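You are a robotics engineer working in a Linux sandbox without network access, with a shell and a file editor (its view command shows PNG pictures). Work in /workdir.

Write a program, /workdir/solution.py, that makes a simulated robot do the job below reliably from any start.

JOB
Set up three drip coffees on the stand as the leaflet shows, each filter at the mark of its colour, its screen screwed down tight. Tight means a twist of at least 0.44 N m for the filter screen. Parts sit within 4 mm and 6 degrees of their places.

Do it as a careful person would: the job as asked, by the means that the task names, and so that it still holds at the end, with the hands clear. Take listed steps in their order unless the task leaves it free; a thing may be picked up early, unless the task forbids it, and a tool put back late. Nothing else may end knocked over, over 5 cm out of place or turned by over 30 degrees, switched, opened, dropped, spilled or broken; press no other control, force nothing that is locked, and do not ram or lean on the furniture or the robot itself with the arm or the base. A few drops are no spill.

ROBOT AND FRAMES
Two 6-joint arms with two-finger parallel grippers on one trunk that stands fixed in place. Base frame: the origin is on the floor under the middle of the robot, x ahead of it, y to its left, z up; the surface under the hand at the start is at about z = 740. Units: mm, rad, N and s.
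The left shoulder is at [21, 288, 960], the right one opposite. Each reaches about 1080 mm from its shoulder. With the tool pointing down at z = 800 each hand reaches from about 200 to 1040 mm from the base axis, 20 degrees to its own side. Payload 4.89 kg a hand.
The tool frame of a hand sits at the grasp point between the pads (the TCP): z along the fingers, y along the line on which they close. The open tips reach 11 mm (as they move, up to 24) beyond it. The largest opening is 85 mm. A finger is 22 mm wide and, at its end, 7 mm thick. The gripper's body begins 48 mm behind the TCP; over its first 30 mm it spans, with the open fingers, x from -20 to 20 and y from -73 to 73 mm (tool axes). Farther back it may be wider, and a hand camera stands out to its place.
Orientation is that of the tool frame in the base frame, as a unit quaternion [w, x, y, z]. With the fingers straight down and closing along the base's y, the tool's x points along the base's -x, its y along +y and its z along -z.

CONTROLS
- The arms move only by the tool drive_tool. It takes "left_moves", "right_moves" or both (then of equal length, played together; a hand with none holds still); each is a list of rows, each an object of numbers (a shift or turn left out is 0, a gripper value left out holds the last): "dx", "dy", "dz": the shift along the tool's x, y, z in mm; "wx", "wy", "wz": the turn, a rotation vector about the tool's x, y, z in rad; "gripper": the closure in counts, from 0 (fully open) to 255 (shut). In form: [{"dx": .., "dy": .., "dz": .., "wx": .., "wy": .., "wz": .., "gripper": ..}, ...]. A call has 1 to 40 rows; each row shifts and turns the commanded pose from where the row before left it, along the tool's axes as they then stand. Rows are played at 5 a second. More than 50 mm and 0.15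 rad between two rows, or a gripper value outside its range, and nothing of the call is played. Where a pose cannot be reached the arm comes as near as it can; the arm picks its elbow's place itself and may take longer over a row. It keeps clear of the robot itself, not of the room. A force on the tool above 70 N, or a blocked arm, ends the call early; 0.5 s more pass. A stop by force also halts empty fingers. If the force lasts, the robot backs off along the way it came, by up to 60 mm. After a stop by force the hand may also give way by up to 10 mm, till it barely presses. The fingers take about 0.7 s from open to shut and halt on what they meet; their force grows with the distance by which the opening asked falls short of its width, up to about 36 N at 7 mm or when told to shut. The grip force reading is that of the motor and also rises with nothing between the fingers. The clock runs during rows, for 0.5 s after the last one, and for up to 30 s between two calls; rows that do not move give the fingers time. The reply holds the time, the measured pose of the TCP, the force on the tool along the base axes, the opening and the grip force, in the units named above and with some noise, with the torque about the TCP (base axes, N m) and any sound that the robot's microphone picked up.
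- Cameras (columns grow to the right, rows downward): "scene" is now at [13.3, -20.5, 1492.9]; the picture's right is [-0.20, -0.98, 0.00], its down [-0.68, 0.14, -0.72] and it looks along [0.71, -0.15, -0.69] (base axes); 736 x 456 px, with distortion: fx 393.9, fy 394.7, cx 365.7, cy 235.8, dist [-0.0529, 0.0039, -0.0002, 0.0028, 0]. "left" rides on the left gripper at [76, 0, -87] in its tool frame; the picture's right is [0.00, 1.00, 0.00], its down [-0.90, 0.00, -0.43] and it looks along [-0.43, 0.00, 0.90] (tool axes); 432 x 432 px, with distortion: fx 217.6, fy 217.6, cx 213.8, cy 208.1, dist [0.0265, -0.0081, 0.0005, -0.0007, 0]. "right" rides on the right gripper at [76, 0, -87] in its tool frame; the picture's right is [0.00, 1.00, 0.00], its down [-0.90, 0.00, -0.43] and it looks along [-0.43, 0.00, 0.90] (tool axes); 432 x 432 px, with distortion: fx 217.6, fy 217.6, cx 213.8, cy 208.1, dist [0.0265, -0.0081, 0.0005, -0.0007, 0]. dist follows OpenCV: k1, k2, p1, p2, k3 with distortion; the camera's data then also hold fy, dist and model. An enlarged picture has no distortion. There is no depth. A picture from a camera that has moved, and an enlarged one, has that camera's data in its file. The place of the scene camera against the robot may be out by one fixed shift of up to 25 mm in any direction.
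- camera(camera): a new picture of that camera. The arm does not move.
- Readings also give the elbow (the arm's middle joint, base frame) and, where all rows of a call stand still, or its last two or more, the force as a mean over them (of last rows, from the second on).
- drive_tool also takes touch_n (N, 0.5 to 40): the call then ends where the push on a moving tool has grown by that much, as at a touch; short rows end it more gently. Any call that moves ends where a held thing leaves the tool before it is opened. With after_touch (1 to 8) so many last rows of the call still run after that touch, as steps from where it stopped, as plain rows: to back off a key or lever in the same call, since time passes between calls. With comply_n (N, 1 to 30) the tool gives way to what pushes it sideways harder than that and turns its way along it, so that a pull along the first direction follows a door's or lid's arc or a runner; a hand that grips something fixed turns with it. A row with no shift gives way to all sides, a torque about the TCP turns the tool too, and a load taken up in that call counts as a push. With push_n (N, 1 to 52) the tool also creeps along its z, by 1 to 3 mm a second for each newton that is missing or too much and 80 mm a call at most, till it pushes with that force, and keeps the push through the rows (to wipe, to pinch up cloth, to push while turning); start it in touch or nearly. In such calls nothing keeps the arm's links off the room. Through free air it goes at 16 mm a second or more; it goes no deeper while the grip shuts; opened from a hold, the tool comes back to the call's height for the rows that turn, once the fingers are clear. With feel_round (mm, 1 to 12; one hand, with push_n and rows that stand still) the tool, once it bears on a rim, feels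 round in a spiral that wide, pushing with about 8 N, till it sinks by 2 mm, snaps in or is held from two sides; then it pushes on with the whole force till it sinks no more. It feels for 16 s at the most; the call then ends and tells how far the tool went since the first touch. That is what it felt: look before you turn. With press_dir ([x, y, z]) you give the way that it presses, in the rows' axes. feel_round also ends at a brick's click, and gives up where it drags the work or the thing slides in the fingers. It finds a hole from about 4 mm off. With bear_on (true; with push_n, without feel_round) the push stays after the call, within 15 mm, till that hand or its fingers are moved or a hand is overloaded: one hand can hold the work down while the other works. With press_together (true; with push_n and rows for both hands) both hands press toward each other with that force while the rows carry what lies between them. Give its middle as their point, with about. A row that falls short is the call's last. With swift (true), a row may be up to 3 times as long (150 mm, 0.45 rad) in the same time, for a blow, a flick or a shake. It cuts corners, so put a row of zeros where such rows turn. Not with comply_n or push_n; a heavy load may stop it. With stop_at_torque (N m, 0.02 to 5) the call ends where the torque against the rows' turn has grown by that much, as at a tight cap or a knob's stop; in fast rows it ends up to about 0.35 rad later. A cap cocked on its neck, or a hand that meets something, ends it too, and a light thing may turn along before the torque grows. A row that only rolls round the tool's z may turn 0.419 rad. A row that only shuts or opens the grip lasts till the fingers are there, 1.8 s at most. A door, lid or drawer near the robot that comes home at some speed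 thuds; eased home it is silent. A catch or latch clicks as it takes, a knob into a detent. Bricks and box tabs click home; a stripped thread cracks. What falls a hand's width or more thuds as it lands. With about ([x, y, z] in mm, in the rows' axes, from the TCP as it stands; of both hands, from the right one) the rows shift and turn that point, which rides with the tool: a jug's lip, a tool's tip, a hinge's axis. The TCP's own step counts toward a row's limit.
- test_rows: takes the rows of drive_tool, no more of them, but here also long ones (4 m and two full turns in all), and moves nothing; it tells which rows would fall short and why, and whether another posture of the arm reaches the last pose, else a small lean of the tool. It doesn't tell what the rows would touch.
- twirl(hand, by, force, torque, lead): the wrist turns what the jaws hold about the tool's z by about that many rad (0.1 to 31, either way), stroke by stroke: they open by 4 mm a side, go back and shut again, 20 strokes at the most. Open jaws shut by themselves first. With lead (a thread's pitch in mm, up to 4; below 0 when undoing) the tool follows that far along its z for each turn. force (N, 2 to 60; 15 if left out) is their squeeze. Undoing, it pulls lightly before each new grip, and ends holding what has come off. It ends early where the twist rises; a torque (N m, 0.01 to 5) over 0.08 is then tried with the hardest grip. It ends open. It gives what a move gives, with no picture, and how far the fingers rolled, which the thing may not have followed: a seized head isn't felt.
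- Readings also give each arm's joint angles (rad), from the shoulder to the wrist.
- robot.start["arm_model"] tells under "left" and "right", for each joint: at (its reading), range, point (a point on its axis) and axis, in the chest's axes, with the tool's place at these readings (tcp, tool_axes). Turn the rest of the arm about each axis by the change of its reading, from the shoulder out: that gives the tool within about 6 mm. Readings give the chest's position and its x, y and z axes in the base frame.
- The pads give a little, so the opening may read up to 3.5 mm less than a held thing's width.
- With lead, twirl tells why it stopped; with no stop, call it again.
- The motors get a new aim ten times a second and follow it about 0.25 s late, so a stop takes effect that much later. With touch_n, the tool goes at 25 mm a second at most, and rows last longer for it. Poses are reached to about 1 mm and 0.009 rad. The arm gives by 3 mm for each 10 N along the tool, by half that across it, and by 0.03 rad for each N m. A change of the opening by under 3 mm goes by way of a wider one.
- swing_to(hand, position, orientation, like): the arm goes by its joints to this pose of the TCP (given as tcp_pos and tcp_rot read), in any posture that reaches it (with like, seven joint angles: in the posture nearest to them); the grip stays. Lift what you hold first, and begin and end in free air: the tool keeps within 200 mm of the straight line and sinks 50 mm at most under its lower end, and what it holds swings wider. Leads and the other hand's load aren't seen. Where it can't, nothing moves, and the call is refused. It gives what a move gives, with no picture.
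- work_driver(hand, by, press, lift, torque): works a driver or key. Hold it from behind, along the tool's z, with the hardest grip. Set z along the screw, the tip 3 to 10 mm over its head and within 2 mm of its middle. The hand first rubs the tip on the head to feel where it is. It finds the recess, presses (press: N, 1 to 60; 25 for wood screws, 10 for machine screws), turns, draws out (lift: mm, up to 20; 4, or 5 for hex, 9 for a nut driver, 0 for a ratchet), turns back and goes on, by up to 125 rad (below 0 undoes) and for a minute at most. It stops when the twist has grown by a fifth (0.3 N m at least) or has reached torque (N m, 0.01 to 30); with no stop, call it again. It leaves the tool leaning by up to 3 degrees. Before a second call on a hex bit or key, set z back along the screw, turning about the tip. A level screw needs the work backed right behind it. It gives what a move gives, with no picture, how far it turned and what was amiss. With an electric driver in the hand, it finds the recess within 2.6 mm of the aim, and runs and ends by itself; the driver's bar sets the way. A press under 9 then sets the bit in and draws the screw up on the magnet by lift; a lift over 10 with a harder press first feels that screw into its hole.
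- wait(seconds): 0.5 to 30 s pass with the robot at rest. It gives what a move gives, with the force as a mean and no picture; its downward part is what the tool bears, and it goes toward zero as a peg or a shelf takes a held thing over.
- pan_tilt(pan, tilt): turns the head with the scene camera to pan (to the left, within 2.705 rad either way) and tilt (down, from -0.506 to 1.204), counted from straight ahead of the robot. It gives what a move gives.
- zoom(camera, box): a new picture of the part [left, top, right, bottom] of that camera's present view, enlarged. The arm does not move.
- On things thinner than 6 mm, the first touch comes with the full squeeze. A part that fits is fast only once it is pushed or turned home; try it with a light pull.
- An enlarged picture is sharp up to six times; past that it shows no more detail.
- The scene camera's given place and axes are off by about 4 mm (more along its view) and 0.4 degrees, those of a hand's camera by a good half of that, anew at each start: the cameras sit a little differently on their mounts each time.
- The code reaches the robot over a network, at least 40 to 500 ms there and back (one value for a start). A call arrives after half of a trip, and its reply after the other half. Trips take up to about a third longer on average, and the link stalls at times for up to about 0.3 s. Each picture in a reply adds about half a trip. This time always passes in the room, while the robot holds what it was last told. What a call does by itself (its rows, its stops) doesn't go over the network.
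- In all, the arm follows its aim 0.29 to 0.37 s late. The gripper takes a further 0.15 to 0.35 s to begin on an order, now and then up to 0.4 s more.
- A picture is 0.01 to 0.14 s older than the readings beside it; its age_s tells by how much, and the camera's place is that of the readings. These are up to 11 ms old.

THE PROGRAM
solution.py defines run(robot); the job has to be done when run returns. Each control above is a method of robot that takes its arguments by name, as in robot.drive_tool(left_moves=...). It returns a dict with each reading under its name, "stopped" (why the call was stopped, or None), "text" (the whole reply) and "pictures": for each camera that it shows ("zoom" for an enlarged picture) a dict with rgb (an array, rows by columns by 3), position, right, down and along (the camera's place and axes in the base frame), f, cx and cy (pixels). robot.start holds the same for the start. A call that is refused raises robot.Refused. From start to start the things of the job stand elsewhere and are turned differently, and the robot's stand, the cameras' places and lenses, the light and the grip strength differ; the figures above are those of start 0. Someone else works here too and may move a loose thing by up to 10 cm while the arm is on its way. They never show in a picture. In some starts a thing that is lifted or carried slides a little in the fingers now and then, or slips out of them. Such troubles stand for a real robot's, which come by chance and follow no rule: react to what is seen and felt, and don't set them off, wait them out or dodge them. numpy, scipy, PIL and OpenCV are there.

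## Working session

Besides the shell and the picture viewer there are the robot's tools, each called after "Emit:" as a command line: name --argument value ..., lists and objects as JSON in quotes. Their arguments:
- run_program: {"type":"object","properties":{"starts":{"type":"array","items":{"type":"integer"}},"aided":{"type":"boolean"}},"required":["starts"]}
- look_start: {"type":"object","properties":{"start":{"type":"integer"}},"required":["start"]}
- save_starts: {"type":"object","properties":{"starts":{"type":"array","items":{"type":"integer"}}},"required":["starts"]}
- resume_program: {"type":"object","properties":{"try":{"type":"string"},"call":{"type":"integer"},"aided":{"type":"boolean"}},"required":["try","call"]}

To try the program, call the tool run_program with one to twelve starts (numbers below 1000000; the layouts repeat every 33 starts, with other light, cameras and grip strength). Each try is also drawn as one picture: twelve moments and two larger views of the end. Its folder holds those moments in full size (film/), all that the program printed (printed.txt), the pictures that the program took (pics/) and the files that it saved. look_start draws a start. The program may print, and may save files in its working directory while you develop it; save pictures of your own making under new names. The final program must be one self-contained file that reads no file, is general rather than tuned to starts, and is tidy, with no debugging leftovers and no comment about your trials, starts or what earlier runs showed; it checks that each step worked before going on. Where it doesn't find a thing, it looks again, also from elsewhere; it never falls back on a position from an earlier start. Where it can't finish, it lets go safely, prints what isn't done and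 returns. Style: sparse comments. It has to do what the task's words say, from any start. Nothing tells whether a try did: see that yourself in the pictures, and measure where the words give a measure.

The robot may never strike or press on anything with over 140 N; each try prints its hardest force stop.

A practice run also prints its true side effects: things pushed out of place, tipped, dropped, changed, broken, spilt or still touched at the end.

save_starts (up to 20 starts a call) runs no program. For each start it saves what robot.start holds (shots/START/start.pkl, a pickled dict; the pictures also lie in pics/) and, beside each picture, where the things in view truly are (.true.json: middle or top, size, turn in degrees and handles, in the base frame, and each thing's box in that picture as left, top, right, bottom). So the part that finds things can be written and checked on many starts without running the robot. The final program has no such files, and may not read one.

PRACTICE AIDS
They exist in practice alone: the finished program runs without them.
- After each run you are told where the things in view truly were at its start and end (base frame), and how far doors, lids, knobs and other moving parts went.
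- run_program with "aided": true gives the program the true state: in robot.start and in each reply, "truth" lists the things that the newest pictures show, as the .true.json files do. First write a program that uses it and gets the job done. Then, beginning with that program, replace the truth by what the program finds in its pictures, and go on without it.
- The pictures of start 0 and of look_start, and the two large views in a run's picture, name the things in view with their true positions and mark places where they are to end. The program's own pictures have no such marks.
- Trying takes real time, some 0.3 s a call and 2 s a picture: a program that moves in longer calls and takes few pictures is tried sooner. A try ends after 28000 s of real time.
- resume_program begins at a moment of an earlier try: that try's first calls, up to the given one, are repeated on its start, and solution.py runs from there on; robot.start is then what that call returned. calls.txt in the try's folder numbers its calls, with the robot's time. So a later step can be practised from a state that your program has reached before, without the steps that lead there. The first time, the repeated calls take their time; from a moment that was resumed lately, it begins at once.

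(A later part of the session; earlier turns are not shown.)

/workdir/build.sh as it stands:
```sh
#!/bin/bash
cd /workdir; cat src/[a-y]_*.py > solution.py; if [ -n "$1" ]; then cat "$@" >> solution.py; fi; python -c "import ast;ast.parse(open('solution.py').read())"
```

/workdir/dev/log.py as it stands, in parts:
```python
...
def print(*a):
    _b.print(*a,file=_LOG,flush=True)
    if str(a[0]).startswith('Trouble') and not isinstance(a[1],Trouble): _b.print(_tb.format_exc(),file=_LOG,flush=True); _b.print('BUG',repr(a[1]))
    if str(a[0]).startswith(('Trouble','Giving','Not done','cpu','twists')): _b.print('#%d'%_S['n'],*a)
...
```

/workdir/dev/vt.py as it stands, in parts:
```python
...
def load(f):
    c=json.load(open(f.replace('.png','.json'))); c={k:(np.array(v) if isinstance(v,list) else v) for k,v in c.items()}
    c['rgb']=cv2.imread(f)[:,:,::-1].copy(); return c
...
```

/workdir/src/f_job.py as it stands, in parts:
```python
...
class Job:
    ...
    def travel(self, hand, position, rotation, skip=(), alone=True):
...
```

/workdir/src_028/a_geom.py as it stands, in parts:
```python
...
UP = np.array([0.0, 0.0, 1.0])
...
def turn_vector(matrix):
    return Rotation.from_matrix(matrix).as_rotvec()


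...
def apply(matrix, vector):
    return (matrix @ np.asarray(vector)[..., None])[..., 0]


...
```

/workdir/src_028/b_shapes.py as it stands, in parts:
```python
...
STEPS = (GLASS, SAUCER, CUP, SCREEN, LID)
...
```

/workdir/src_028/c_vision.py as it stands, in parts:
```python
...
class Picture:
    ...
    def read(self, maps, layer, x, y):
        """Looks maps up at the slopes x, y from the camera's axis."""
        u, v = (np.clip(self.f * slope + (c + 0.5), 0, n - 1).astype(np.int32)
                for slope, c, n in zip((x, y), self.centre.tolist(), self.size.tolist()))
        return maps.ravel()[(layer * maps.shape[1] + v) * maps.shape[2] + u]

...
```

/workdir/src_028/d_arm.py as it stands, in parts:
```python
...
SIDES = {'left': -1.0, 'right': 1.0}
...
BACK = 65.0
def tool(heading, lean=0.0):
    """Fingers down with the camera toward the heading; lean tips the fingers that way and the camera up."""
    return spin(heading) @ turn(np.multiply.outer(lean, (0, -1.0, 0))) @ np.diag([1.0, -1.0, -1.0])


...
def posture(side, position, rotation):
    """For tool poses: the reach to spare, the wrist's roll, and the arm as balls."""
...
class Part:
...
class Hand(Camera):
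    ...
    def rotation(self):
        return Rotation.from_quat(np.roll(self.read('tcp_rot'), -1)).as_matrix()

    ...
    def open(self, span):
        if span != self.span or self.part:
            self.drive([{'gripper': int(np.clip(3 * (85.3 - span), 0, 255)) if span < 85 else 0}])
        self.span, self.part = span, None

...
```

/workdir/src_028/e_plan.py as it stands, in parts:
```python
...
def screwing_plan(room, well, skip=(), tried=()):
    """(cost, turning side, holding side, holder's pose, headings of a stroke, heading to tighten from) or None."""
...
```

View /workdir/runs/028_start59/film.png

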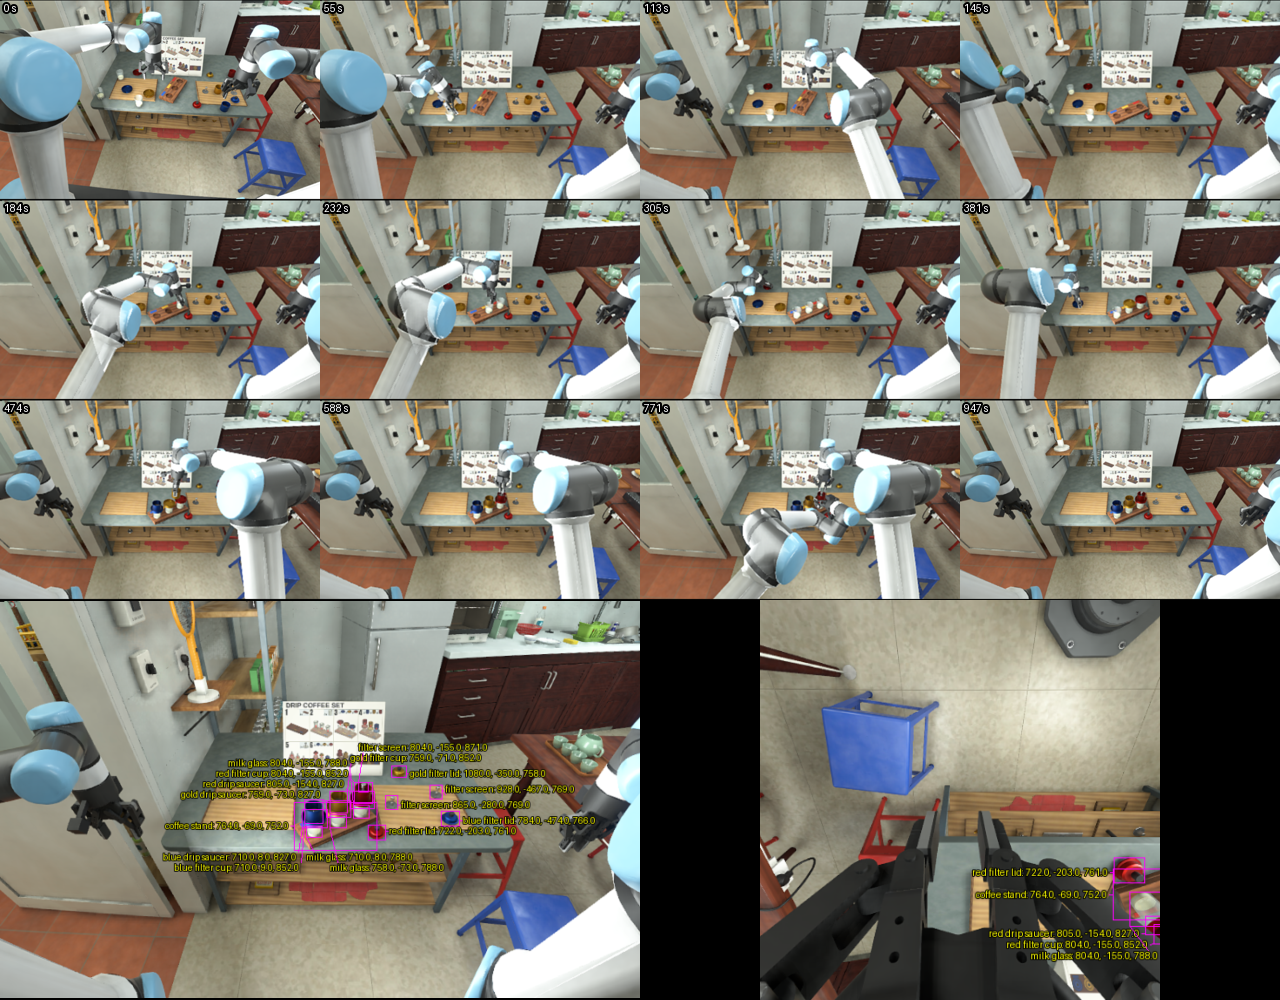

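```bash
cd /workdir && python3 dev/off.py runs/028_start*/log.txt | cut -c1-140; ls runs/028_start59; ls dev; cat dev/mock.py | head -90
```

```text
028_start31 0 true [ 0.1  0.0] [ 1.1  0.0] [ 2.1  1.0] [ 1.1  1.0] [ 0.1  1.0] | [ 0.1  1.1  2.3  1.5  1.0]
028_start31 1 true [ 1.0  0.0] [ 0.0  0.0] [ 2.0  1.0] [ 0.0  1.0] [ 0.0  2.0] | [ 1.0  0.0  2.2  1.0  2.0]
028_start31 2 true [-0.1  0.0] [-0.1 -1.0] [-0.1 -2.0] [-0.1  1.0] [ 0.9  1.0] | [ 0.1  1.0  2.0  1.0  1.3]
028_start53 0 true [-1.3  1.0] [-2.3  1.0] [-2.3  3.0] [-1.3 -1.0] [-2.3  0.0] | [ 1.6  2.5  3.8  1.6  2.3]
028_start53 1 true [ 0.9  1.0] [-0.1  1.0] [ 0.9  1.0] [-0.1  0.0] [-0.1 -2.0] | [ 1.3  1.0  1.3  0.1  2.0]
028_start53 2 true [-0.1 -0.1] [-1.1  0.9] [-1.1  1.9] [-1.1 -1.1] [-1.1 -2.1] | [ 0.1  1.4  2.2  1.6  2.4]
028_start54 0 true [-0.3  0.0] [-0.3  1.0] [-0.3  2.0] [-0.3  0.0] [-0.3  0.0] | [ 0.3  1.0  2.0  0.3  0.3]
028_start54 1 true [ 0.1  0.1] [ 0.1 -0.9] [ 1.1 -0.9] [ 0.1  0.1] [ 1.1  1.1] | [ 0.1  0.9  1.4  0.1  1.6]
028_start54 2 true [ 0.2 -1.0] [ 0.2 -2.0] [ 1.2 -3.0] [ 0.2 -0.0] [ 0.2 -0.0] | [ 1.0  2.0  3.2  0.2  0.2]
028_start55 0 true [-0.2  0.9] [ 0.8  0.9] [ 0.8  0.9] [ 0.8  0.9] [ 0.8  0.9] | [ 0.9  1.2  1.2  1.2  1.2]
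028_start55 1 true [ 1.0  1.0] [ 1.0  1.0] [ 1.0  1.0] [ 0.0  0.0] [ 1.0  1.0] | [ 1.4  1.4  1.4  0.0  1.4]
028_start55 2 true [ 1.5  0.0] [ 1.5  0.0] [ 1.5  1.0] [ 0.5  0.0] [ 1.5  0.0] | [ 1.5  1.5  1.8  0.5  1.5]
028_start56 0 true [ 1.3  0.0] [ 1.3 -1.0] [ 2.3  1.0] [ 0.3  1.0] [ 1.3  1.0] | [ 1.3  1.6  2.5  1.0  1.6]
028_start56 1 true [ 1.0  0.0] [ 0.0 -1.0] [ 0.0 -1.0] [ 1.0  1.0] [ 2.0  0.0] | [ 1.0  1.0  1.0  1.4  2.0]
028_start56 2 true [-0.2  0.0] [ 0.8 -1.0] [ 2.8  1.0] [ 0.8  0.0] [-0.2  0.0] | [ 0.2  1.3  3.0  0.8  0.2]
028_start57 0 true [ 0.7  0.7] [ 0.7  1.7] [ 1.7  0.7] [-0.3  2.7] [ 0.7  4.7] | [ 1.0  1.8  1.8  2.7  4.8]
028_start57 1 true [-0.5 -0.0] [-1.5  1.0] [ 0.5 -0.0] [ 0.5  2.0] [ 1.5  2.0] | [ 0.5  1.8  0.5  2.1  2.5]
028_start57 2 true [ 0.2  0.8] [-0.8  1.8] [ 0.2  0.8] [ 0.2  1.8] [ 0.2  1.8] | [ 0.8  2.0  0.8  1.8  1.8]
028_start58 0 true [-1.2  0.0] [-1.2  1.0] [-0.2  2.0] [-0.2  0.0] [ 0.8 -1.0] | [ 1.2  1.6  2.0  0.2  1.3]
028_start58 1 true [-1.0 -0.0] [ 0.0 -0.0] [ 1.0 -1.0] [ 0.0 -0.0] [-1.0 -0.0] | [ 1.0  0.0  1.4  0.0  1.0]
028_start58 2 true [ 0.6 -0.1] [ 1.6 -0.1] [ 1.6 -0.1] [-1.4 -0.1] [-1.4 -0.1] | [ 0.6  1.6  1.6  1.4  1.4]
028_start60 0 true [ 0.2  0.0] [ 0.2  0.0] [-0.8  2.0] [-0.8  1.0] [-0.8  1.0] | [ 0.2  0.2  2.2  1.3  1.3]
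028_start60 1 true [-1.1  1.0] [-2.1  0.0] [-2.1  1.0] [-1.1 -1.0] [-1.1 -1.0] | [ 1.5  2.1  2.3  1.5  1.5]
028_start60 2 true [ 0.1 -1.0] [-0.9  0.0] [ 0.1  1.0] [-0.9  1.0] [ 0.1  1.0] | [ 1.0  0.9  1.0  1.3  1.0]
028_start61 0 true [-1.0  0.0] [-1.0  1.0] [ 1.0  2.0] [-1.0 -1.0] [-2.0 -1.0] | [ 1.0  1.4  2.2  1.4  2.2]
028_start61 1 true [ 0.0 -0.1] [-1.0 -0.1] [-1.0  0.9] [-1.0 -0.1] [-1.0  0.9] | [ 0.1  1.0  1.3  1.0  1.3]
028_start61 2 true [-1.5 -1.1] [ 0.5 -1.1] [ 0.5 -2.1] [-1.5 -0.1] [ 0.5  0.9] | [ 1.9  1.2  2.2  1.5  1.0]
028_start62 0 true [-0.9 -1.1] [-0.9 -0.1] [ 1.1 -0.1] [-0.9  0.9] [ 0.1  0.9] | [ 1.4  0.9  1.1  1.3  0.9]
028_start62 1 true [ 0.0  1.0] [ 0.0  0.0] [ 1.0 -1.0] [-1.0  1.0] [-1.0  2.0] | [ 1.0  0.0  1.4  1.4  2.2]
028_start62 2 true [-0.9  0.0] [ 0.1  1.0] [ 0.1  2.0] [-0.9  0.0] [ 0.1  2.0] | [ 0.9  1.0  2.0  0.9  2.0]
028_start63 0 true [-0.2  1.0] [-1.2  1.0] [-0.2  2.0] [-0.2  1.0] [-1.2  1.0] | [ 1.0  1.6  2.0  1.0  1.6]
028_start63 1 true [ 0.0 -0.9] [-1.0  0.1] [-1.0  1.1] [ 0.0  1.1] [-1.0  2.1] | [ 0.9  1.0  1.5  1.1  2.3]
028_start63 2 true [ 0.3  0.0] [-0.7  0.0] [-1.7  0.0] [ 0.3  1.0] [ 1.3  0.0] | [ 0.3  0.7  1.7  1.0  1.3]
rms true [ 1.0  1.3  2.0  1.2  1.8] max [ 1.9  2.5  3.8  2.7  4.8] steps [ 1.1  1.5  2.2  1.2]
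rms est [ 0.8  1.2  1.8  1.1  1.4] max [ 1.6  2.7  3.9  2.3  3.6] steps [ 1.1  1.2  2.0  1.0]
calls.txt
film
film.png
log.txt
pics
printed.txt
room.pkl
room1.pkl
room2.pkl
room3.pkl
room4.pkl
room5.pkl
room6.pkl
solution.py
chk.py
ds.py
ds2.py
err.py
log.py
m1.py
m2.py
m3.py
m4.py
m5.py
m6.py
m7.py
m8.py
m9.py
meas.py
mock.py
off.py
only_survey.py
ov.py
over.py
radii.py
reach.py
reach2.py
sim.py
sm.py
swing.py
t1.py
t10.py
t11.py
t12.py
t2.py
t3.py
t4.py
t5.py
t6.py
t7.py
t8.py
t9.py
tw.py
twist.py
vt.py
x0.py
x1.py
"""Kinematic mock: checks the planner on true layouts without the simulator."""
import sys,pickle,json,time,glob
sys.path.insert(0,'/workdir')
import numpy as np
src=''.join(open(f).read() for f in sorted(glob.glob('/workdir/src/[a-y]_*.py')))
exec(compile(src,'sol','exec'))
KIND={'glass':GLASS,'saucer':SAUCER,'cup':CUP,'screen':SCREEN,'lid':LID}
def load_room(f):
    r=pickle.load(open(f,'rb')); R=Room()
    R.stand,R.table,R.leaflet,R.boards,R.marks=r['stand'],r['table'],r['leaflet'],r['boards'],r['marks']
    for n,c,p,w in r['parts']:
        P=Part(KIND[n],c,p); P.well=w; R.parts.append(P)
    return R
class Bot:
    Refused=RuntimeError
    def __init__(s):
        s.start=pickle.load(open('/workdir/shots/3/start.pkl','rb')); s.rows=0; s.calls=0
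        s.p={k:PARKED[k].copy() for k in SIDES}; s.R={k:tool(np.pi) for k in SIDES}
        s.start.update(s.rd())
    def rd(s):
        d={'stopped':None,'t':s.rows*.2+s.calls*.9}
        for k in SIDES:
            d[k+'_tcp_pos']=s.p[k].tolist(); d[k+'_tcp_rot']=np.roll(Rotation.from_matrix(s.R[k]).as_quat(),1).tolist(); d[k+'_wrist_torque']=[0,0,0]
        return d
    def drive_tool(s,**kw):
        s.calls+=1
        for k in SIDES:
            for r in kw.get(k+'_moves',[]):
                d=np.array([r.get(a,0) for a in('dx','dy','dz')],float); w=np.array([r.get(a,0) for a in('wx','wy','wz')],float)
                assert norm(d)<=50 and (norm(w)<=.15 or (norm(w[:2])==0 and norm(w)<=.419)),r
                s.p[k]=s.p[k]+s.R[k]@d; s.R[k]=s.R[k]@turn(w); s.rows+=1
                sp,ro,_=posture(k,s.p[k],s.R[k])
                if sp<-0.5: print('   !! out of reach',k,np.round(s.p[k]),round(float(sp),1))
        return s.rd()
```

```bash
cd /workdir && for s in 57 53; do grep -n "PLACE .* lid" -A16 runs/028_start$s/log.txt | grep -v "LOOSE\|carry\|PICK\|close" | cut -c1-150; done; grep -n "stand \[" runs/028_start57/log.txt | cut -c1-150; grep -n "PICK .* lid" runs/028_start5[37]/log.txt
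```

```text
398: 1158/2133 #662 PLACE red lid [ 889.1 -117.1  889. ] 0 head 60
399-  #664 refine HELD red lid 0.57 [ 866.6 -156.8  945.1] moved [-0.3  0.  -0.4] tilt 1.8 truth d=[-0.4  0.2  0.1] tilt 1
400-    held [-1.6 -0.2 34. ] [  8.9   1.2 -56.6] open 17.9
401-  #665 refine STANDING cup 0.93 [ 888.7 -116.3  852.3] moved [-0.4  0.8  0.3] tilt 0.1 truth d=[-0.3  0.7  0.3] tilt 0
403-  #667 refine HELD red lid 0.55 [ 887.6 -116.1  917.3] moved [-0.4  0.5 -0.2] tilt 2.0 truth d=[-0.4 -0.1 -0.7] tilt 0
404-    held [-1.4 -0.8 34.3] [  7.8   0.2 -56.8] open 17.9
405-    aim [-0.2   0.71]
406-    #674 feel right False short [ 0.   0.  -0.1] F [0.4, 0.4, 0.2]
407-    aim [-0.11 -1.1 ]
408-    #680 feel right True short [-0.2  0.1  4.7] F [-0.1, -0.2, 1.9]
409-  #683 refine STANDING red lid 0.81 [ 888.8 -115.   889.3] moved [0.1 1.3 0.3] tilt 0.3 truth d=[-1.2 -0.   0.3] tilt 0
414-  #687 refine LEVEL gold lid 0.77 [ 946.  -579.8  766.3] moved [0.  0.  0.1] tilt 0.1 truth d=[-1.   1.2  0.3] tilt 0
--
417: 1206/2199 #691 PLACE gold lid [ 795.4 -123.9  889. ] 1 head 315
418-  #693 refine HELD gold lid 0.53 [763.3 -90.3 945.1] moved [ 0.6 -1.   0. ] tilt 1.6 truth d=[-0.7  0.7  0.1] tilt 0
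419-    held [ 0.3  0.3 30.3] [ -1.1   1.3 -57.3] open 17.3
420-  #694 refine STANDING cup 0.87 [ 795.9 -122.9  852.2] moved [0.6 0.9 0.2] tilt 0.2 truth d=[-0.1  1.1  0.2] tilt 0
422-  #696 refine HELD gold lid 0.52 [ 796.1 -124.2  921.3] moved [-0.2  0.7  0.4] tilt 1.6 truth d=[-0.9  0.8  0.3] tilt 0
423-    held [-0.3 -0.1 29.9] [ -1.5   0.  -57.3] open 17.3
424-    aim [-0.44 -0.15]
425-    #703 feel right False short [ 0.  -0.2  0.4] F [1.2, 0.3, 0.7]
426-    aim [-0.54  0.35]
427-    #709 feel right True short [0.1 0.3 5.8] F [-1.8, 0.7, 0.7]
428-  #712 refine STANDING gold lid 0.53 [ 796.4 -123.4  888.9] moved [ 0.5 -0.5 -0.1] tilt 0.2 truth d=[-0.6  0.6 -0.1] tilt 0
433-  #716 refine LEVEL blue lid 0.72 [ 620.8 -434.   757.8] moved [ 0.  -0.1  0.3] tilt 0.3 truth d=[-0.2  1.  -0.2] tilt 0
--
436: 1250/2255 #720 PLACE blue lid [ 701.6 -130.7  889. ] 2 head 330
437-  #722 refine HELD blue lid 0.64 [ 666.6 -107.5  947.2] moved [0.4 0.2 0.9] tilt 1.3 truth d=[-0.4  0.5  0.2] tilt 1
438-    held [ 2.7 -0.3 29.7] [ -1.1  -0.1 -57.3] open 17.8
439-  #723 refine STANDING cup 0.82 [ 701.4 -130.2  852.5] moved [-0.2  0.4  0.5] tilt 0.1 truth d=[-0.6  0.8  0.5] tilt 0
441-  #725 refine HELD blue lid 0.64 [ 703.3 -131.   920.8] moved [ 0.2 -0.2 -0.2] tilt 0.9 truth d=[-0.7  1.  -0.2] tilt 1
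442-    held [ 2.9 -0.3 29.9] [ -1.   -0.3 -57.3] open 17.8
443-    aim [-0.86 -0.04]
444-    #732 feel right False short [-0.7 -0.4 -1. ] F [0.3, 0.2, -0.1]
445-    aim [-0.07  0.34]
446-    #733 feel right True short [ 0.2 -0.2  5.5] F [-0.6, 0.2, 0.3]
447-  #736 refine STANDING blue lid 0.67 [ 701.2 -130.7  889. ] moved [-0.2 -0.5  0. ] tilt 0.2 truth d=[-0.8  0.3  0. ] tilt 0
449- 1272/2287 #736 REVIEW
450-  #738 refine STANDING red lid 0.79 [ 889.  -115.2  888.9] moved [ 0.2 -0.2 -0.1] tilt 0.1 truth d=[-1.  -0.2 -0.1] tilt 0
452-  #740 refine STANDING gold lid 0.78 [ 797.3 -123.6  888.7] moved [ 0.8 -0.2 -0.3] tilt 0.3 truth d=[ 0.3  0.4 -0.3] tilt 0
437: 1247/2260 #749 PLACE red lid [850.8  24.9 889. ] 0 head 60
438-  #751 refine HELD red lid 0.52 [824.  -17.1 945.7] moved [ 0.   0.4 -1.1] tilt 2.1 truth d=[-0.  -0.1 -0.3] tilt 1
439-    held [-4.7 -0.2 31.9] [  8.5  -1.4 -56.6] open 17.6
440-  #752 refine STANDING cup 0.95 [849.4  24.4 852.1] moved [-1.4 -0.5  0.1] tilt 0.3 truth d=[-0.6  0.4  0.1] tilt 0
442-  #754 refine HELD red lid 0.53 [848.3  22.6 918.5] moved [ 0.3 -0.2  0.8] tilt 1.4 truth d=[ 0.3  0.6 -0.5] tilt 0
443-    held [-4.5  0.2 31.1] [  8.4  -0.1 -56.7] open 17.6
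444-    aim [-0.07 -0.23]
445-    #756 feel right False short [ 1.3 -1.2  1.6] F [0.0, 0.0, -0.3]
446-    aim [ 0.93 -0.33]
447-    #762 feel right True short [0.5 0.1 5.2] F [0.8, -0.2, 1.2]
448-  #765 refine STANDING red lid 0.81 [848.4  25.  889. ] moved [-0.9  0.6  0. ] tilt 0.5 truth d=[-0.6 -0.   0. ] tilt 0
453-  #769 refine LEVEL gold lid 0.83 [ 783.6 -457.9  765.9] moved [ 0.  -0.1 -0.5] tilt 0.1 truth d=[-0.4  0.1 -0.1] tilt 0
--
456: 1282/2310 #773 PLACE gold lid [851.5 -69.1 889. ] 1 head 105
457-  #775 refine HELD gold lid 0.59 [ 860.7 -110.9  945.4] moved [-0.4  0.5  0.6] tilt 1.7 truth d=[-0.3  0.1  0.4] tilt 0
458-    held [ 0.5 -0.2 31.9] [ -1.4   0.3 -57.3] open 17.3
459-  #776 refine STANDING cup 0.72 [851.  -69.  851.9] moved [-0.5  0.1 -0.1] tilt 0.4 truth d=[-1.   0.  -0.1] tilt 0
461-  #778 refine HELD gold lid 0.60 [851.2 -69.6 913.3] moved [ 0.   0.3 -5.8] tilt 1.8 truth d=[-0.8  0.4  0.3] tilt 0
462-    held [ 0.8 -0.2 37.7] [ -2.3   0.  -57.3] open 17.2
463-    aim [-0.98  0.34]
464-    #785 feel right False short [-1.   1.1  0.4] F [-0.6, 0.0, 0.1]
465-    aim [0.02 0.14]
466-    #788 feel right True short [ 0.7 -0.2  5.6] F [-0.7, 0.2, 0.3]
467-  #791 refine STANDING gold lid 0.79 [852.1 -70.7 888.5] moved [ 1.1 -1.7 -0.5] tilt 0.5 truth d=[ 0.1  0.3 -0.5] tilt 0
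472-  #795 refine LEVEL blue lid 0.80 [ 689.9 -139.6  758.3] moved [0.  0.1 0.2] tilt 0.1 truth d=[-0.1  0.4  0.3] tilt 0
--
475: 1315/2358 #799 PLACE blue lid [ 852.1 -163.1  889. ] 2 head 60
476-  #801 refine HELD blue lid 0.59 [ 829.8 -204.   950. ] moved [-0.1  0.8 -0.2] tilt 1.3 truth d=[-0.2  0.   0. ] tilt 0
477-    held [-1.2 -0.4 28.5] [ -0.9   0.6 -57.3] open 17.7
478-  #802 refine STANDING cup 0.88 [ 851.3 -163.5  852.2] moved [-0.9 -0.4  0.2] tilt 0.4 truth d=[-0.7  0.5  0.2] tilt 0
480-  #804 refine HELD blue lid 0.60 [ 848.3 -163.7  921. ] moved [ 0.  -0.2  0. ] tilt 1.0 truth d=[ 0.3  0.3 -0. ] tilt 1
481-    held [-1.3 -0.4 28.5] [ -1.    0.7 -57.3] open 17.7
482-    aim [ 0.77 -0.51]
483-    #811 feel right False short [ 0.4 -0.8  0.1] F [-0.7, 0.1, -0.6]
484-    aim [0.24 0.5 ]
485-    #817 feel right True short [ 1.4 -0.9  4.9] F [-0.3, 0.0, 1.0]
486-  #820 refine STANDING blue lid 0.80 [ 851.9 -164.8  888.8] moved [ 0.6 -1.4 -0.2] tilt 0.4 truth d=[-0.1  0.2 -0.2] tilt 0
488- 1340/2394 #820 REVIEW
489-  #823 refine STANDING red lid 0.79 [847.7  24.7 889.1] moved [-0.7 -0.3  0.1] tilt 0.1 truth d=[-1.3 -0.3  0.1] tilt 0
491-  #827 refine STANDING gold lid 0.77 [852.2 -70.2 888.7] moved [ 0.1  0.5 -0.3] tilt 0.2 truth d=[ 0.2  0.8 -0.3] tilt 0
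1:    7/  92 #7 stand [ 787.12 -115.44    3.2 ] ['red', 'gold', 'blue'] table [ 5.8594e+02 -1.6478e+02 -1.0000e-02] leaflet [982.57, -177.75, -0.03] b
3:  mount [1.46 0.09 3.42] [-0.14  0.22 -0.08] stand [ 794.88 -116.71] 183.86 4 truth d=[-0.1  1.3  0. ] tilt 0
4:  mount [-2.06  0.21 -4.44] [-0.06  0.24 -0.43] stand [ 794.65 -116.82] 184.18 4 truth d=[-0.4  1.2  0. ] tilt 0
7:   78/ 203 #25 stand [ 794.76 -116.76    3.21] ['red', 'gold', 'blue'] table [ 5.9358e+02 -1.6610e+02 -1.0000e-02] leaflet [990.21, -179.07, -0.03] 
19:  #37 stand [ 794.67 -116.86  752.      0.      0.      3.21] truth d=[-0.3  1.1  0. ] tilt 0
37:  #67 stand [ 794.68 -116.87  752.      0.      0.      3.21] truth d=[-0.3  1.1  0. ] tilt 0
55:  #94 stand [ 794.8  -115.9   752.      0.      0.      3.21] truth d=[-0.2  2.1  0. ] tilt 0
runs/028_start53/log.txt:432: 1233/2243 #741 PICK red lid [ 679. -246.  763.] right head 45 lean 10 
runs/028_start53/log.txt:451: 1269/2296 #765 PICK gold lid [ 782. -459.  765.] right head 75 lean 0 
runs/028_start53/log.txt:470: 1304/2343 #791 PICK blue lid [ 689. -139.  759.] right head 60 lean 0 
runs/028_start57/log.txt:393: 1141/2113 #653 PICK red lid [ 830. -602.  764.] right head 30 lean 10 
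runs/028_start57/log.txt:412: 1188/2181 #683 PICK gold lid [ 947. -579.  765.] right head 285 lean 0 
runs/028_start57/log.txt:431: 1236/2240 #712 PICK blue lid [ 616. -429.  763.] right head 300 lean 0 
```

```bash
cd /workdir && cat > /tmp/diag.py <<'E'


def run(robot):
    import pickle
    j=Job(robot)
    R=j.room
    R.stand=np.array([764.66,-69.18,752,0,0,-4.19]); R.table=np.array([659.27,-69.03,740,0,0,0.]); R.leaflet=np.array([1068.82,-68.87,740,0,0,0.])
    R.boards=[np.array([865.99,247.85,744,0,0,0.01]),np.array([865.0,-385.33,744,0,0,-0.01])]; R.marks=['red','gold','blue']
    for n,c,p,w in PARTS: R.parts.append(Part({s.name:s for s in STEPS}[n],c,np.array(p),w))
    L,Rr=j.hands['left'],j.hands['right']; L.span=70; Rr.span=26
    plan=screwing_plan(R,0); print(plan)
    _,t,h,(position,rotation),stroke,deep=plan
    print('right',Rr.position,Rr.read('joint angles'),Rr.read('elbow'))
    f=L.follow
    def follow(P,Q,**o):
        shifts = apply(Q[:-1].transpose(0, 2, 1), np.diff(P, axis=0)); turns = turn_vector(Q[:-1].transpose(0, 2, 1) @ Q[1:])
        rows = [dict(zip(('dx', 'dy', 'dz', 'wx', 'wy', 'wz'), row)) for row in np.c_[shifts, turns].tolist()]
        print('TEST',robot.test_rows(left_moves=rows[:40])['text'])
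        r=f(P,Q,**o)
        print('goal',P[-1],'got',L.position,np.degrees(turn_vector(Q[-1]@L.rotation.T)))
        print(L.readings['text']); print('model',posture('left',P[-1],Q[-1]))
        return r
    L.follow=follow
    try: j.travel(L,position-BACK*rotation[:,2],rotation,alone=False)
    except Trouble as e: print(e)
    robot.camera(camera='scene')
E
python3 - <<'E'
import pickle,numpy as np
r=pickle.load(open('/workdir/runs/028_start59/room1.pkl','rb'))
open('/tmp/diag2.py','w').write('\nPARTS='+repr([(n,c,np.round(p,3).tolist(),w) for n,c,p,w in r['parts']])+open('/tmp/diag.py').read())
E
./build.sh /tmp/diag2.py
```

```text
(no output)
```

Emit:
resume_program --try "028_start59" --call 304

```text
start 59: the program crashed; ended at 596 s after 0 calls; force stops 0; side effects: none; picture: runs/029_start59/film.png
truly, at the start (base frame, mm): coffee stand middle [873.0, -48.0, 752.0], turned 156.0 degrees; milk glass middle [974.0, 379.0, 784.0], turned -160.0 degrees; red drip saucer middle [1068.0, 261.0, 749.0], turned 36.0 degrees; red filter cup middle [1093.0, -530.0, 765.0], turned -109.0 degrees; red filter lid middle [722.0, -203.0, 761.0], turned 93.0 degrees; milk glass middle [756.0, 472.0, 776.0], turned 156.0 degrees; gold drip saucer middle [800.0, 130.0, 757.0], turned 114.0 degrees; gold filter cup middle [865.0, -369.0, 773.0], turned -27.0 degrees; gold filter lid middle [1080.0, -350.0, 758.0], turned -108.0 degrees; milk glass middle [698.0, 184.0, 776.0], turned -5.0 degrees; blue drip saucer middle [836.0, 297.0, 757.0], turned 153.0 degrees; blue filter cup middle [703.0, -382.0, 765.0], turned -68.0 degrees; blue filter lid middle [784.0, -474.0, 766.0], turned 166.0 degrees; filter screen middle [865.0, -280.0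, 769.0], turned -90.0 degrees; filter screen middle [928.0, -467.0, 769.0], turned -102.0 degrees; filter screen middle [865.0, -490.0, 769.0], turned -90.0 degrees
truly, at the end (base frame, mm): coffee stand middle [765.0, -68.0, 752.0], turned 120.0 degrees; milk glass middle [711.0, 8.0, 788.0], turned 170.0 degrees; red drip saucer middle [803.0, -153.0, 827.0], turned -9.0 degrees; red filter cup middle [802.0, -153.0, 852.0], turned -78.0 degrees; red filter lid middle [722.0, -203.0, 761.0], turned 93.0 degrees; milk glass middle [804.0, -154.0, 788.0], turned 111.0 degrees; gold drip saucer middle [759.0, -71.0, 827.0], turned 100.0 degrees; gold filter cup middle [759.0, -71.0, 852.0], turned 2.0 degrees; gold filter lid middle [1080.0, -350.0, 758.0], turned -108.0 degrees; milk glass middle [759.0, -72.0, 788.0], turned -20.0 degrees; blue drip saucer middle [710.0, 9.0, 827.0], turned 123.0 degrees; blue filter cup middle [709.0, 9.0, 852.0], turned -38.0 degrees; blue filter lid middle [784.0, -474.0, 766.0], turned 166.0 degrees; filter screen middle [865.0, -280.0, 769.0], turned -90.0 degrees; filter screen middle [792.0, -145.0, 875.0], turned -59.0 degrees; bamboo board middle [865.0, -385.0, 746.0], turned -90.0 degrees
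Traceback (most recent call last):
  File "solution.py", line 1848, in run
    j=Job(robot)
  File "solution.py", line 1141, in __init__
    self.room, self.head = Room(), Head(robot)
                                   ~~~~^^^^^^^
  File "solution.py", line 808, in __init__
    super().__init__(robot, 'scene')
    ~~~~~~~~~~~~~~~~^^^^^^^^^^^^^^^^
  File "solution.py", line 780, in __init__
    self.robot, self.name, self.lens, self.mount = robot, name, robot.start['pictures'][name], np.zeros(6)
                                                                ~~~~~~~~~~~~~~~~~~~~~~~^^^^^^
KeyError: 'scene'
```

```bash
cd /workdir && sed -i "s/    j=Job(robot)/    robot.start['pictures']={n:robot.camera(camera=n)['pictures'][n] for n in ('scene','left','right')}\n    j=Job(robot)/" /tmp/diag2.py && ./build.sh /tmp/diag2.py; sed -n 296,312p runs/028_start59/calls.txt; sed -n 190,204p runs/028_start59/log.txt | cut -c1-150
```

```text
296 589.3 s drive_tool
297 590.5 s drive_tool
298 591.8 s drive_tool
299 593.0 s drive_tool
300 595.3 s drive_tool
301 597.0 s drive_tool
302 598.9 s drive_tool
303 600.9 s drive_tool
304 602.5 s drive_tool
305 607.0 s drive_tool
306 608.0 s drive_tool
307 612.4 s drive_tool
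308 618.5 s drive_tool
309 619.8 s pan_tilt
310 620.0 s zoom
311 620.6 s zoom
312 621.1 s zoom
    close right 16 True 16.0
  567/ 939 #282 PLACE screen [ 805.  -154.4  871. ] 0 head 330
  #284 refine HELD screen 0.81 [ 770.5 -133.7  934.8] moved [ 0.4  0.1 -0.1] tilt 1.0 truth d=[ 0.5  0.3 -0.2] tilt 0
    held [ 1.2 -0.3 34. ] [  0.3   0.8 -57.3] open 16.0
  #285 refine STANDING red cup 0.91 [ 804.6 -154.7  851.6] moved [-0.3 -0.3 -0.4] tilt 0.2 truth d=[ 0.6  0.3 -0.4] tilt 0
  #285 refine LOOSE red cup 0.92 [ 804.6 -154.7  851.5] moved [-0.4 -0.3 -0.5] tilt 0.2 truth d=[ 0.6  0.3 -0.5] tilt 0
  #287 refine HELD screen 0.81 [ 807.4 -154.7  914.6] moved [ 0.2  0.2 -0.2] tilt 1.0 truth d=[0.4 0.3 0.6] tilt 0
    held [ 1.2 -0.6 34.2] [  0.2   0.9 -57.3] open 16.0
    aim [-0.33 -0.1 ]
    #294 feel right False short [0.2 0.8 1.2] F [-0.4, 0.9, -0.4]
    aim [-0.43  0.  ]
    #300 feel right True short [-0.9 -0.1  5.1] F [0.2, 0.2, 0.9]
  599/ 975 #302 TIGHTEN 0
  screwing 14.2 right holder z [ 0.89  0.39 -0.24] [   0. -330.] -90
Trouble: the left hand did not get there
```

Emit:
resume_program --try "028_start59" --call 304

```text
start 59: the program ran to its end; ended at 604 s after 8 calls; force stops 0; side effects: none; picture: runs/030_start59/film.png
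truly, at the start (base frame, mm): coffee stand middle [873.0, -48.0, 752.0], turned 156.0 degrees; milk glass middle [974.0, 379.0, 784.0], turned -160.0 degrees; red drip saucer middle [1068.0, 261.0, 749.0], turned 36.0 degrees; red filter cup middle [1093.0, -530.0, 765.0], turned -109.0 degrees; red filter lid middle [722.0, -203.0, 761.0], turned 93.0 degrees; milk glass middle [756.0, 472.0, 776.0], turned 156.0 degrees; gold drip saucer middle [800.0, 130.0, 757.0], turned 114.0 degrees; gold filter cup middle [865.0, -369.0, 773.0], turned -27.0 degrees; gold filter lid middle [1080.0, -350.0, 758.0], turned -108.0 degrees; milk glass middle [698.0, 184.0, 776.0], turned -5.0 degrees; blue drip saucer middle [836.0, 297.0, 757.0], turned 153.0 degrees; blue filter cup middle [703.0, -382.0, 765.0], turned -68.0 degrees; blue filter lid middle [784.0, -474.0, 766.0], turned 166.0 degrees; filter screen middle [865.0, -280.0, 769.0], turned -90.0 degrees; filter screen middle [928.0, -467.0, 769.0], turned -102.0 degrees; filter screen middle [865.0, -490.0, 769.0], turned -90.0 degrees
truly, at the end (base frame, mm): coffee stand middle [765.0, -68.0, 752.0], turned 120.0 degrees; milk glass middle [711.0, 8.0, 788.0], turned 170.0 degrees; red drip saucer middle [803.0, -153.0, 827.0], turned -9.0 degrees; red filter cup middle [802.0, -153.0, 852.0], turned -78.0 degrees; red filter lid middle [722.0, -203.0, 761.0], turned 93.0 degrees; gold drip saucer middle [759.0, -71.0, 827.0], turned 100.0 degrees; gold filter cup middle [759.0, -71.0, 852.0], turned 2.0 degrees; gold filter lid middle [1080.0, -350.0, 758.0], turned -108.0 degrees; milk glass middle [759.0, -72.0, 788.0], turned -20.0 degrees; blue drip saucer middle [710.0, 9.0, 827.0], turned 123.0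 degrees; blue filter cup middle [709.0, 9.0, 852.0], turned -38.0 degrees; blue filter lid middle [784.0, -474.0, 766.0], turned 166.0 degrees; filter screen middle [865.0, -280.0, 769.0], turned -90.0 degrees; filter screen middle [792.0, -145.0, 875.0], turned -59.0 degrees; bamboo board middle [865.0, -385.0, 746.0], turned -90.0 degrees; leaflet middle [1159.0, -69.0, 873.0], turned -90.0 degrees
     [ 469.3741997 ,  -32.61433003,  937.4969798 ,   72.        ],
       [ 433.80350351,    5.81807823,  964.23862461,   72.        ],
       [ 386.37590857,   57.06128925,  999.89415102,   72.        ],
       [ 338.94831364,  108.30450027, 1035.54967744,   72.        ]]))
TEST left hand would fall short: row 1, 2 (row 1: the arm would meet the robot's body; short by 21.0 mm and 0.035 rad; another posture of the arm reaches the last pose)
goal [ 738.99887508 -183.75988427  877.90222027] got [ 722.  -149.1  895.2] [ 1.75034047 -4.05088821  1.62949288]
t: 603.6
left_tcp_pos: [722.0, -149.1, 895.2]
left_tcp_rot: [0.574, -0.157, 0.796, 0.113]
left_ft_force: [0.0, -0.1, -0.4]
left_wrist_torque: [-0.01, 0.02, 0.0]
left_opening: 70.1
left_finger_force: 0.0
left_joint angles: [0.801, 1.187, 0.0, 0.986, 3.012, 2.649, 0.67]
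left_elbow: [327.5, 132.1, 1117.3]
left hand out of reach, approached as far as the arm can: row 1 (row 1: the arm would meet the robot's body; short by 21.0 mm and 0.035 rad)
right_tcp_pos: [803.7, -152.2, 950.2]
right_tcp_rot: [0.0, 1.0, -0.004, -0.002]
right_ft_force: [0.9, -0.1, 0.0]
right_wrist_torque: [0.01, 0.0, -0.01]
right_opening: 25.8
right_finger_force: 0.1
right_joint angles: [0.175, 0.766, 0.0, 0.995, 1.758, 1.569, -2.958]
right_elbow: [352.2, -364.0, 1263.3]
left joints allow a turn about the tool's z of: [2.269, 0.0]
chest position: [0.1, -0.1, 960.1]
chest axes: [[1.0, 0.0, 0.0], [0.0, 1.0, 0.0], [0.0, 0.0, 1.0]]
head pan, tilt: [0.002, 0.723]
model (np.float64(31.769665083034248), np.float64(-0.6163545803393258), array([[ 524.37244952, -279.00676802,  936.44731901,   58.        ],
       [ 506.6347284 , -286.87841131,  941.28575692,   58.        ],
       [ 503.62657995, -256.59186434,  896.85968219,   58.        ],
       [ 588.5626255 , -136.36421703,  857.27204538,   72.        ],
       [ 548.19800514, -173.72325106,  857.27204538,   72.        ],
       [ 507.83338478, -211.08228508,  857.27204538,   72.        ],
       [ 471.13827537, -245.04504329,  857.27204538,   72.        ],
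       [ 540.5155921 , -109.47914656,  884.01369019,   72.        ],
       [ 504.9448959 ,  -71.0467383 ,  910.75533499,   72.        ],
       [ 469.3741997 ,  -32.61433003,  937.4969798 ,   72.        ],
       [ 433.80350351,    5.81807823,  964.23862461,   72.        ],
       [ 386.37590857,   57.06128925,  999.89415102,   72.        ],
       [ 338.94831364,  108.30450027, 1035.54967744,   72.        ]]))
the left hand did not get there
```

```bash
cd /workdir && cat > /tmp/diag3.py <<'E'


def run(robot):
    import pickle,re
    robot.start['pictures']={n:robot.camera(camera=n)['pictures'][n] for n in ('scene','left','right')}
    j=Job(robot); out=[]
    def rows_of(P,Q):
        shifts = apply(Q[:-1].transpose(0, 2, 1), np.diff(P, axis=0)); turns = turn_vector(Q[:-1].transpose(0, 2, 1) @ Q[1:])
        return [dict(zip(('dx', 'dy', 'dz', 'wx', 'wy', 'wz'), row)) for row in np.c_[shifts, turns].tolist()]
    for side in SIDES:
        h=j.hands[side]; m=SIDES[side]
        for p in ([740,-180*-m,875],[760,0,875],[680,100*-m,875],[800,300*-m,790],[660,0,790]):
            p=np.array(p,float); out_dir=np.arctan2(p[1]+420*m,p[0]-60)
            for lean in ((-64,-76,-82,45,58) if p[2]>800 else (38,45,58)):
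                for way in (1,-1):
                    h0=out_dir+np.pi*(lean<0); L=np.radians(lean)
                    P=[h.position,(h.position+p)/2,p+100*UP]; Q=[h.rotation]
                    d=(h0-np.pi+np.pi)%(2*np.pi)-np.pi
                    if lean>0: d=min((d,d-np.copysign(2*np.pi,d)),key=lambda d:np.abs(posture(side,np.array([p]*9),tool(np.pi+np.linspace(0,d,9)))[1]).max())
                    Q+=[tool(np.pi+d/2),tool(np.pi+d)]
                    P+=[p+50*UP,p]; Q+=[tool(h0,L/2),tool(h0,L)]
                    hs=h0+way*np.radians(np.arange(1,37)*4)
                    P=np.array(P+[p]*len(hs)); Q=np.concatenate([np.array(Q),tool(hs,L)])
                    try: t=robot.test_rows(**{side+'_moves':rows_of(P,Q)})['text']
                    except robot.Refused as e: t='REFUSED '+str(e)
                    out.append((side,p,lean,way,P,Q,t))
    pickle.dump(out,open('sweep.pkl','wb')); print(len(out))
E
./build.sh /tmp/diag3.py
```

```text
(no output)
```

Emit:
resume_program --try "028_start59" --call 3

```text
start 59: the program ran to its end; ended at 29 s after 87 calls; force stops 0; side effects: none; picture: runs/031_start59/film.png
truly, at the start (base frame, mm): coffee stand middle [873.0, -48.0, 752.0], turned 156.0 degrees; milk glass middle [974.0, 379.0, 784.0], turned -160.0 degrees; red drip saucer middle [1068.0, 261.0, 749.0], turned 36.0 degrees; red filter cup middle [1093.0, -530.0, 765.0], turned -109.0 degrees; red filter lid middle [722.0, -203.0, 761.0], turned 93.0 degrees; milk glass middle [756.0, 472.0, 776.0], turned 156.0 degrees; gold drip saucer middle [800.0, 130.0, 757.0], turned 114.0 degrees; gold filter cup middle [865.0, -369.0, 773.0], turned -27.0 degrees; gold filter lid middle [1080.0, -350.0, 758.0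], turned -108.0 degrees; milk glass middle [698.0, 184.0, 776.0], turned -5.0 degrees; blue drip saucer middle [836.0, 297.0, 757.0], turned 153.0 degrees; blue filter cup middle [703.0, -382.0, 765.0], turned -68.0 degrees; blue filter lid middle [784.0, -474.0, 766.0], turned 166.0 degrees; filter screen middle [865.0, -280.0, 769.0], turned -90.0 degrees; filter screen middle [928.0, -467.0, 769.0], turned -102.0 degrees; filter screen middle [865.0, -490.0, 769.0], turned -90.0 degrees
truly, at the end (base frame, mm): coffee stand middle [873.0, -48.0, 752.0], turned 156.0 degrees; milk glass middle [974.0, 379.0, 784.0], turned -160.0 degrees; red drip saucer middle [1068.0, 261.0, 749.0], turned 36.0 degrees; red filter cup middle [1093.0, -530.0, 765.0], turned -109.0 degrees; red filter lid middle [722.0, -203.0, 761.0], turned 93.0 degrees; milk glass middle [756.0, 472.0, 776.0], turned 156.0 degrees; gold drip saucer middle [800.0, 130.0, 757.0], turned 114.0 degrees; gold filter cup middle [865.0, -369.0, 773.0], turned -27.0 degrees; gold filter lid middle [1080.0, -350.0, 758.0], turned -108.0 degrees; milk glass middle [698.0, 184.0, 776.0], turned -5.0 degrees; blue drip saucer middle [836.0, 297.0, 757.0], turned 153.0 degrees; blue filter cup middle [703.0, -382.0, 765.0], turned -68.0 degrees; blue filter lid middle [784.0, -474.0, 766.0], turned 166.0 degrees; filter screen middle [865.0, -280.0, 769.0], turned -90.0 degrees; filter screen middle [928.0, -467.0, 769.0], turned -102.0 degrees; filter screen middle [865.0, -490.0, 769.0], turned -90.0 degrees
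84
```

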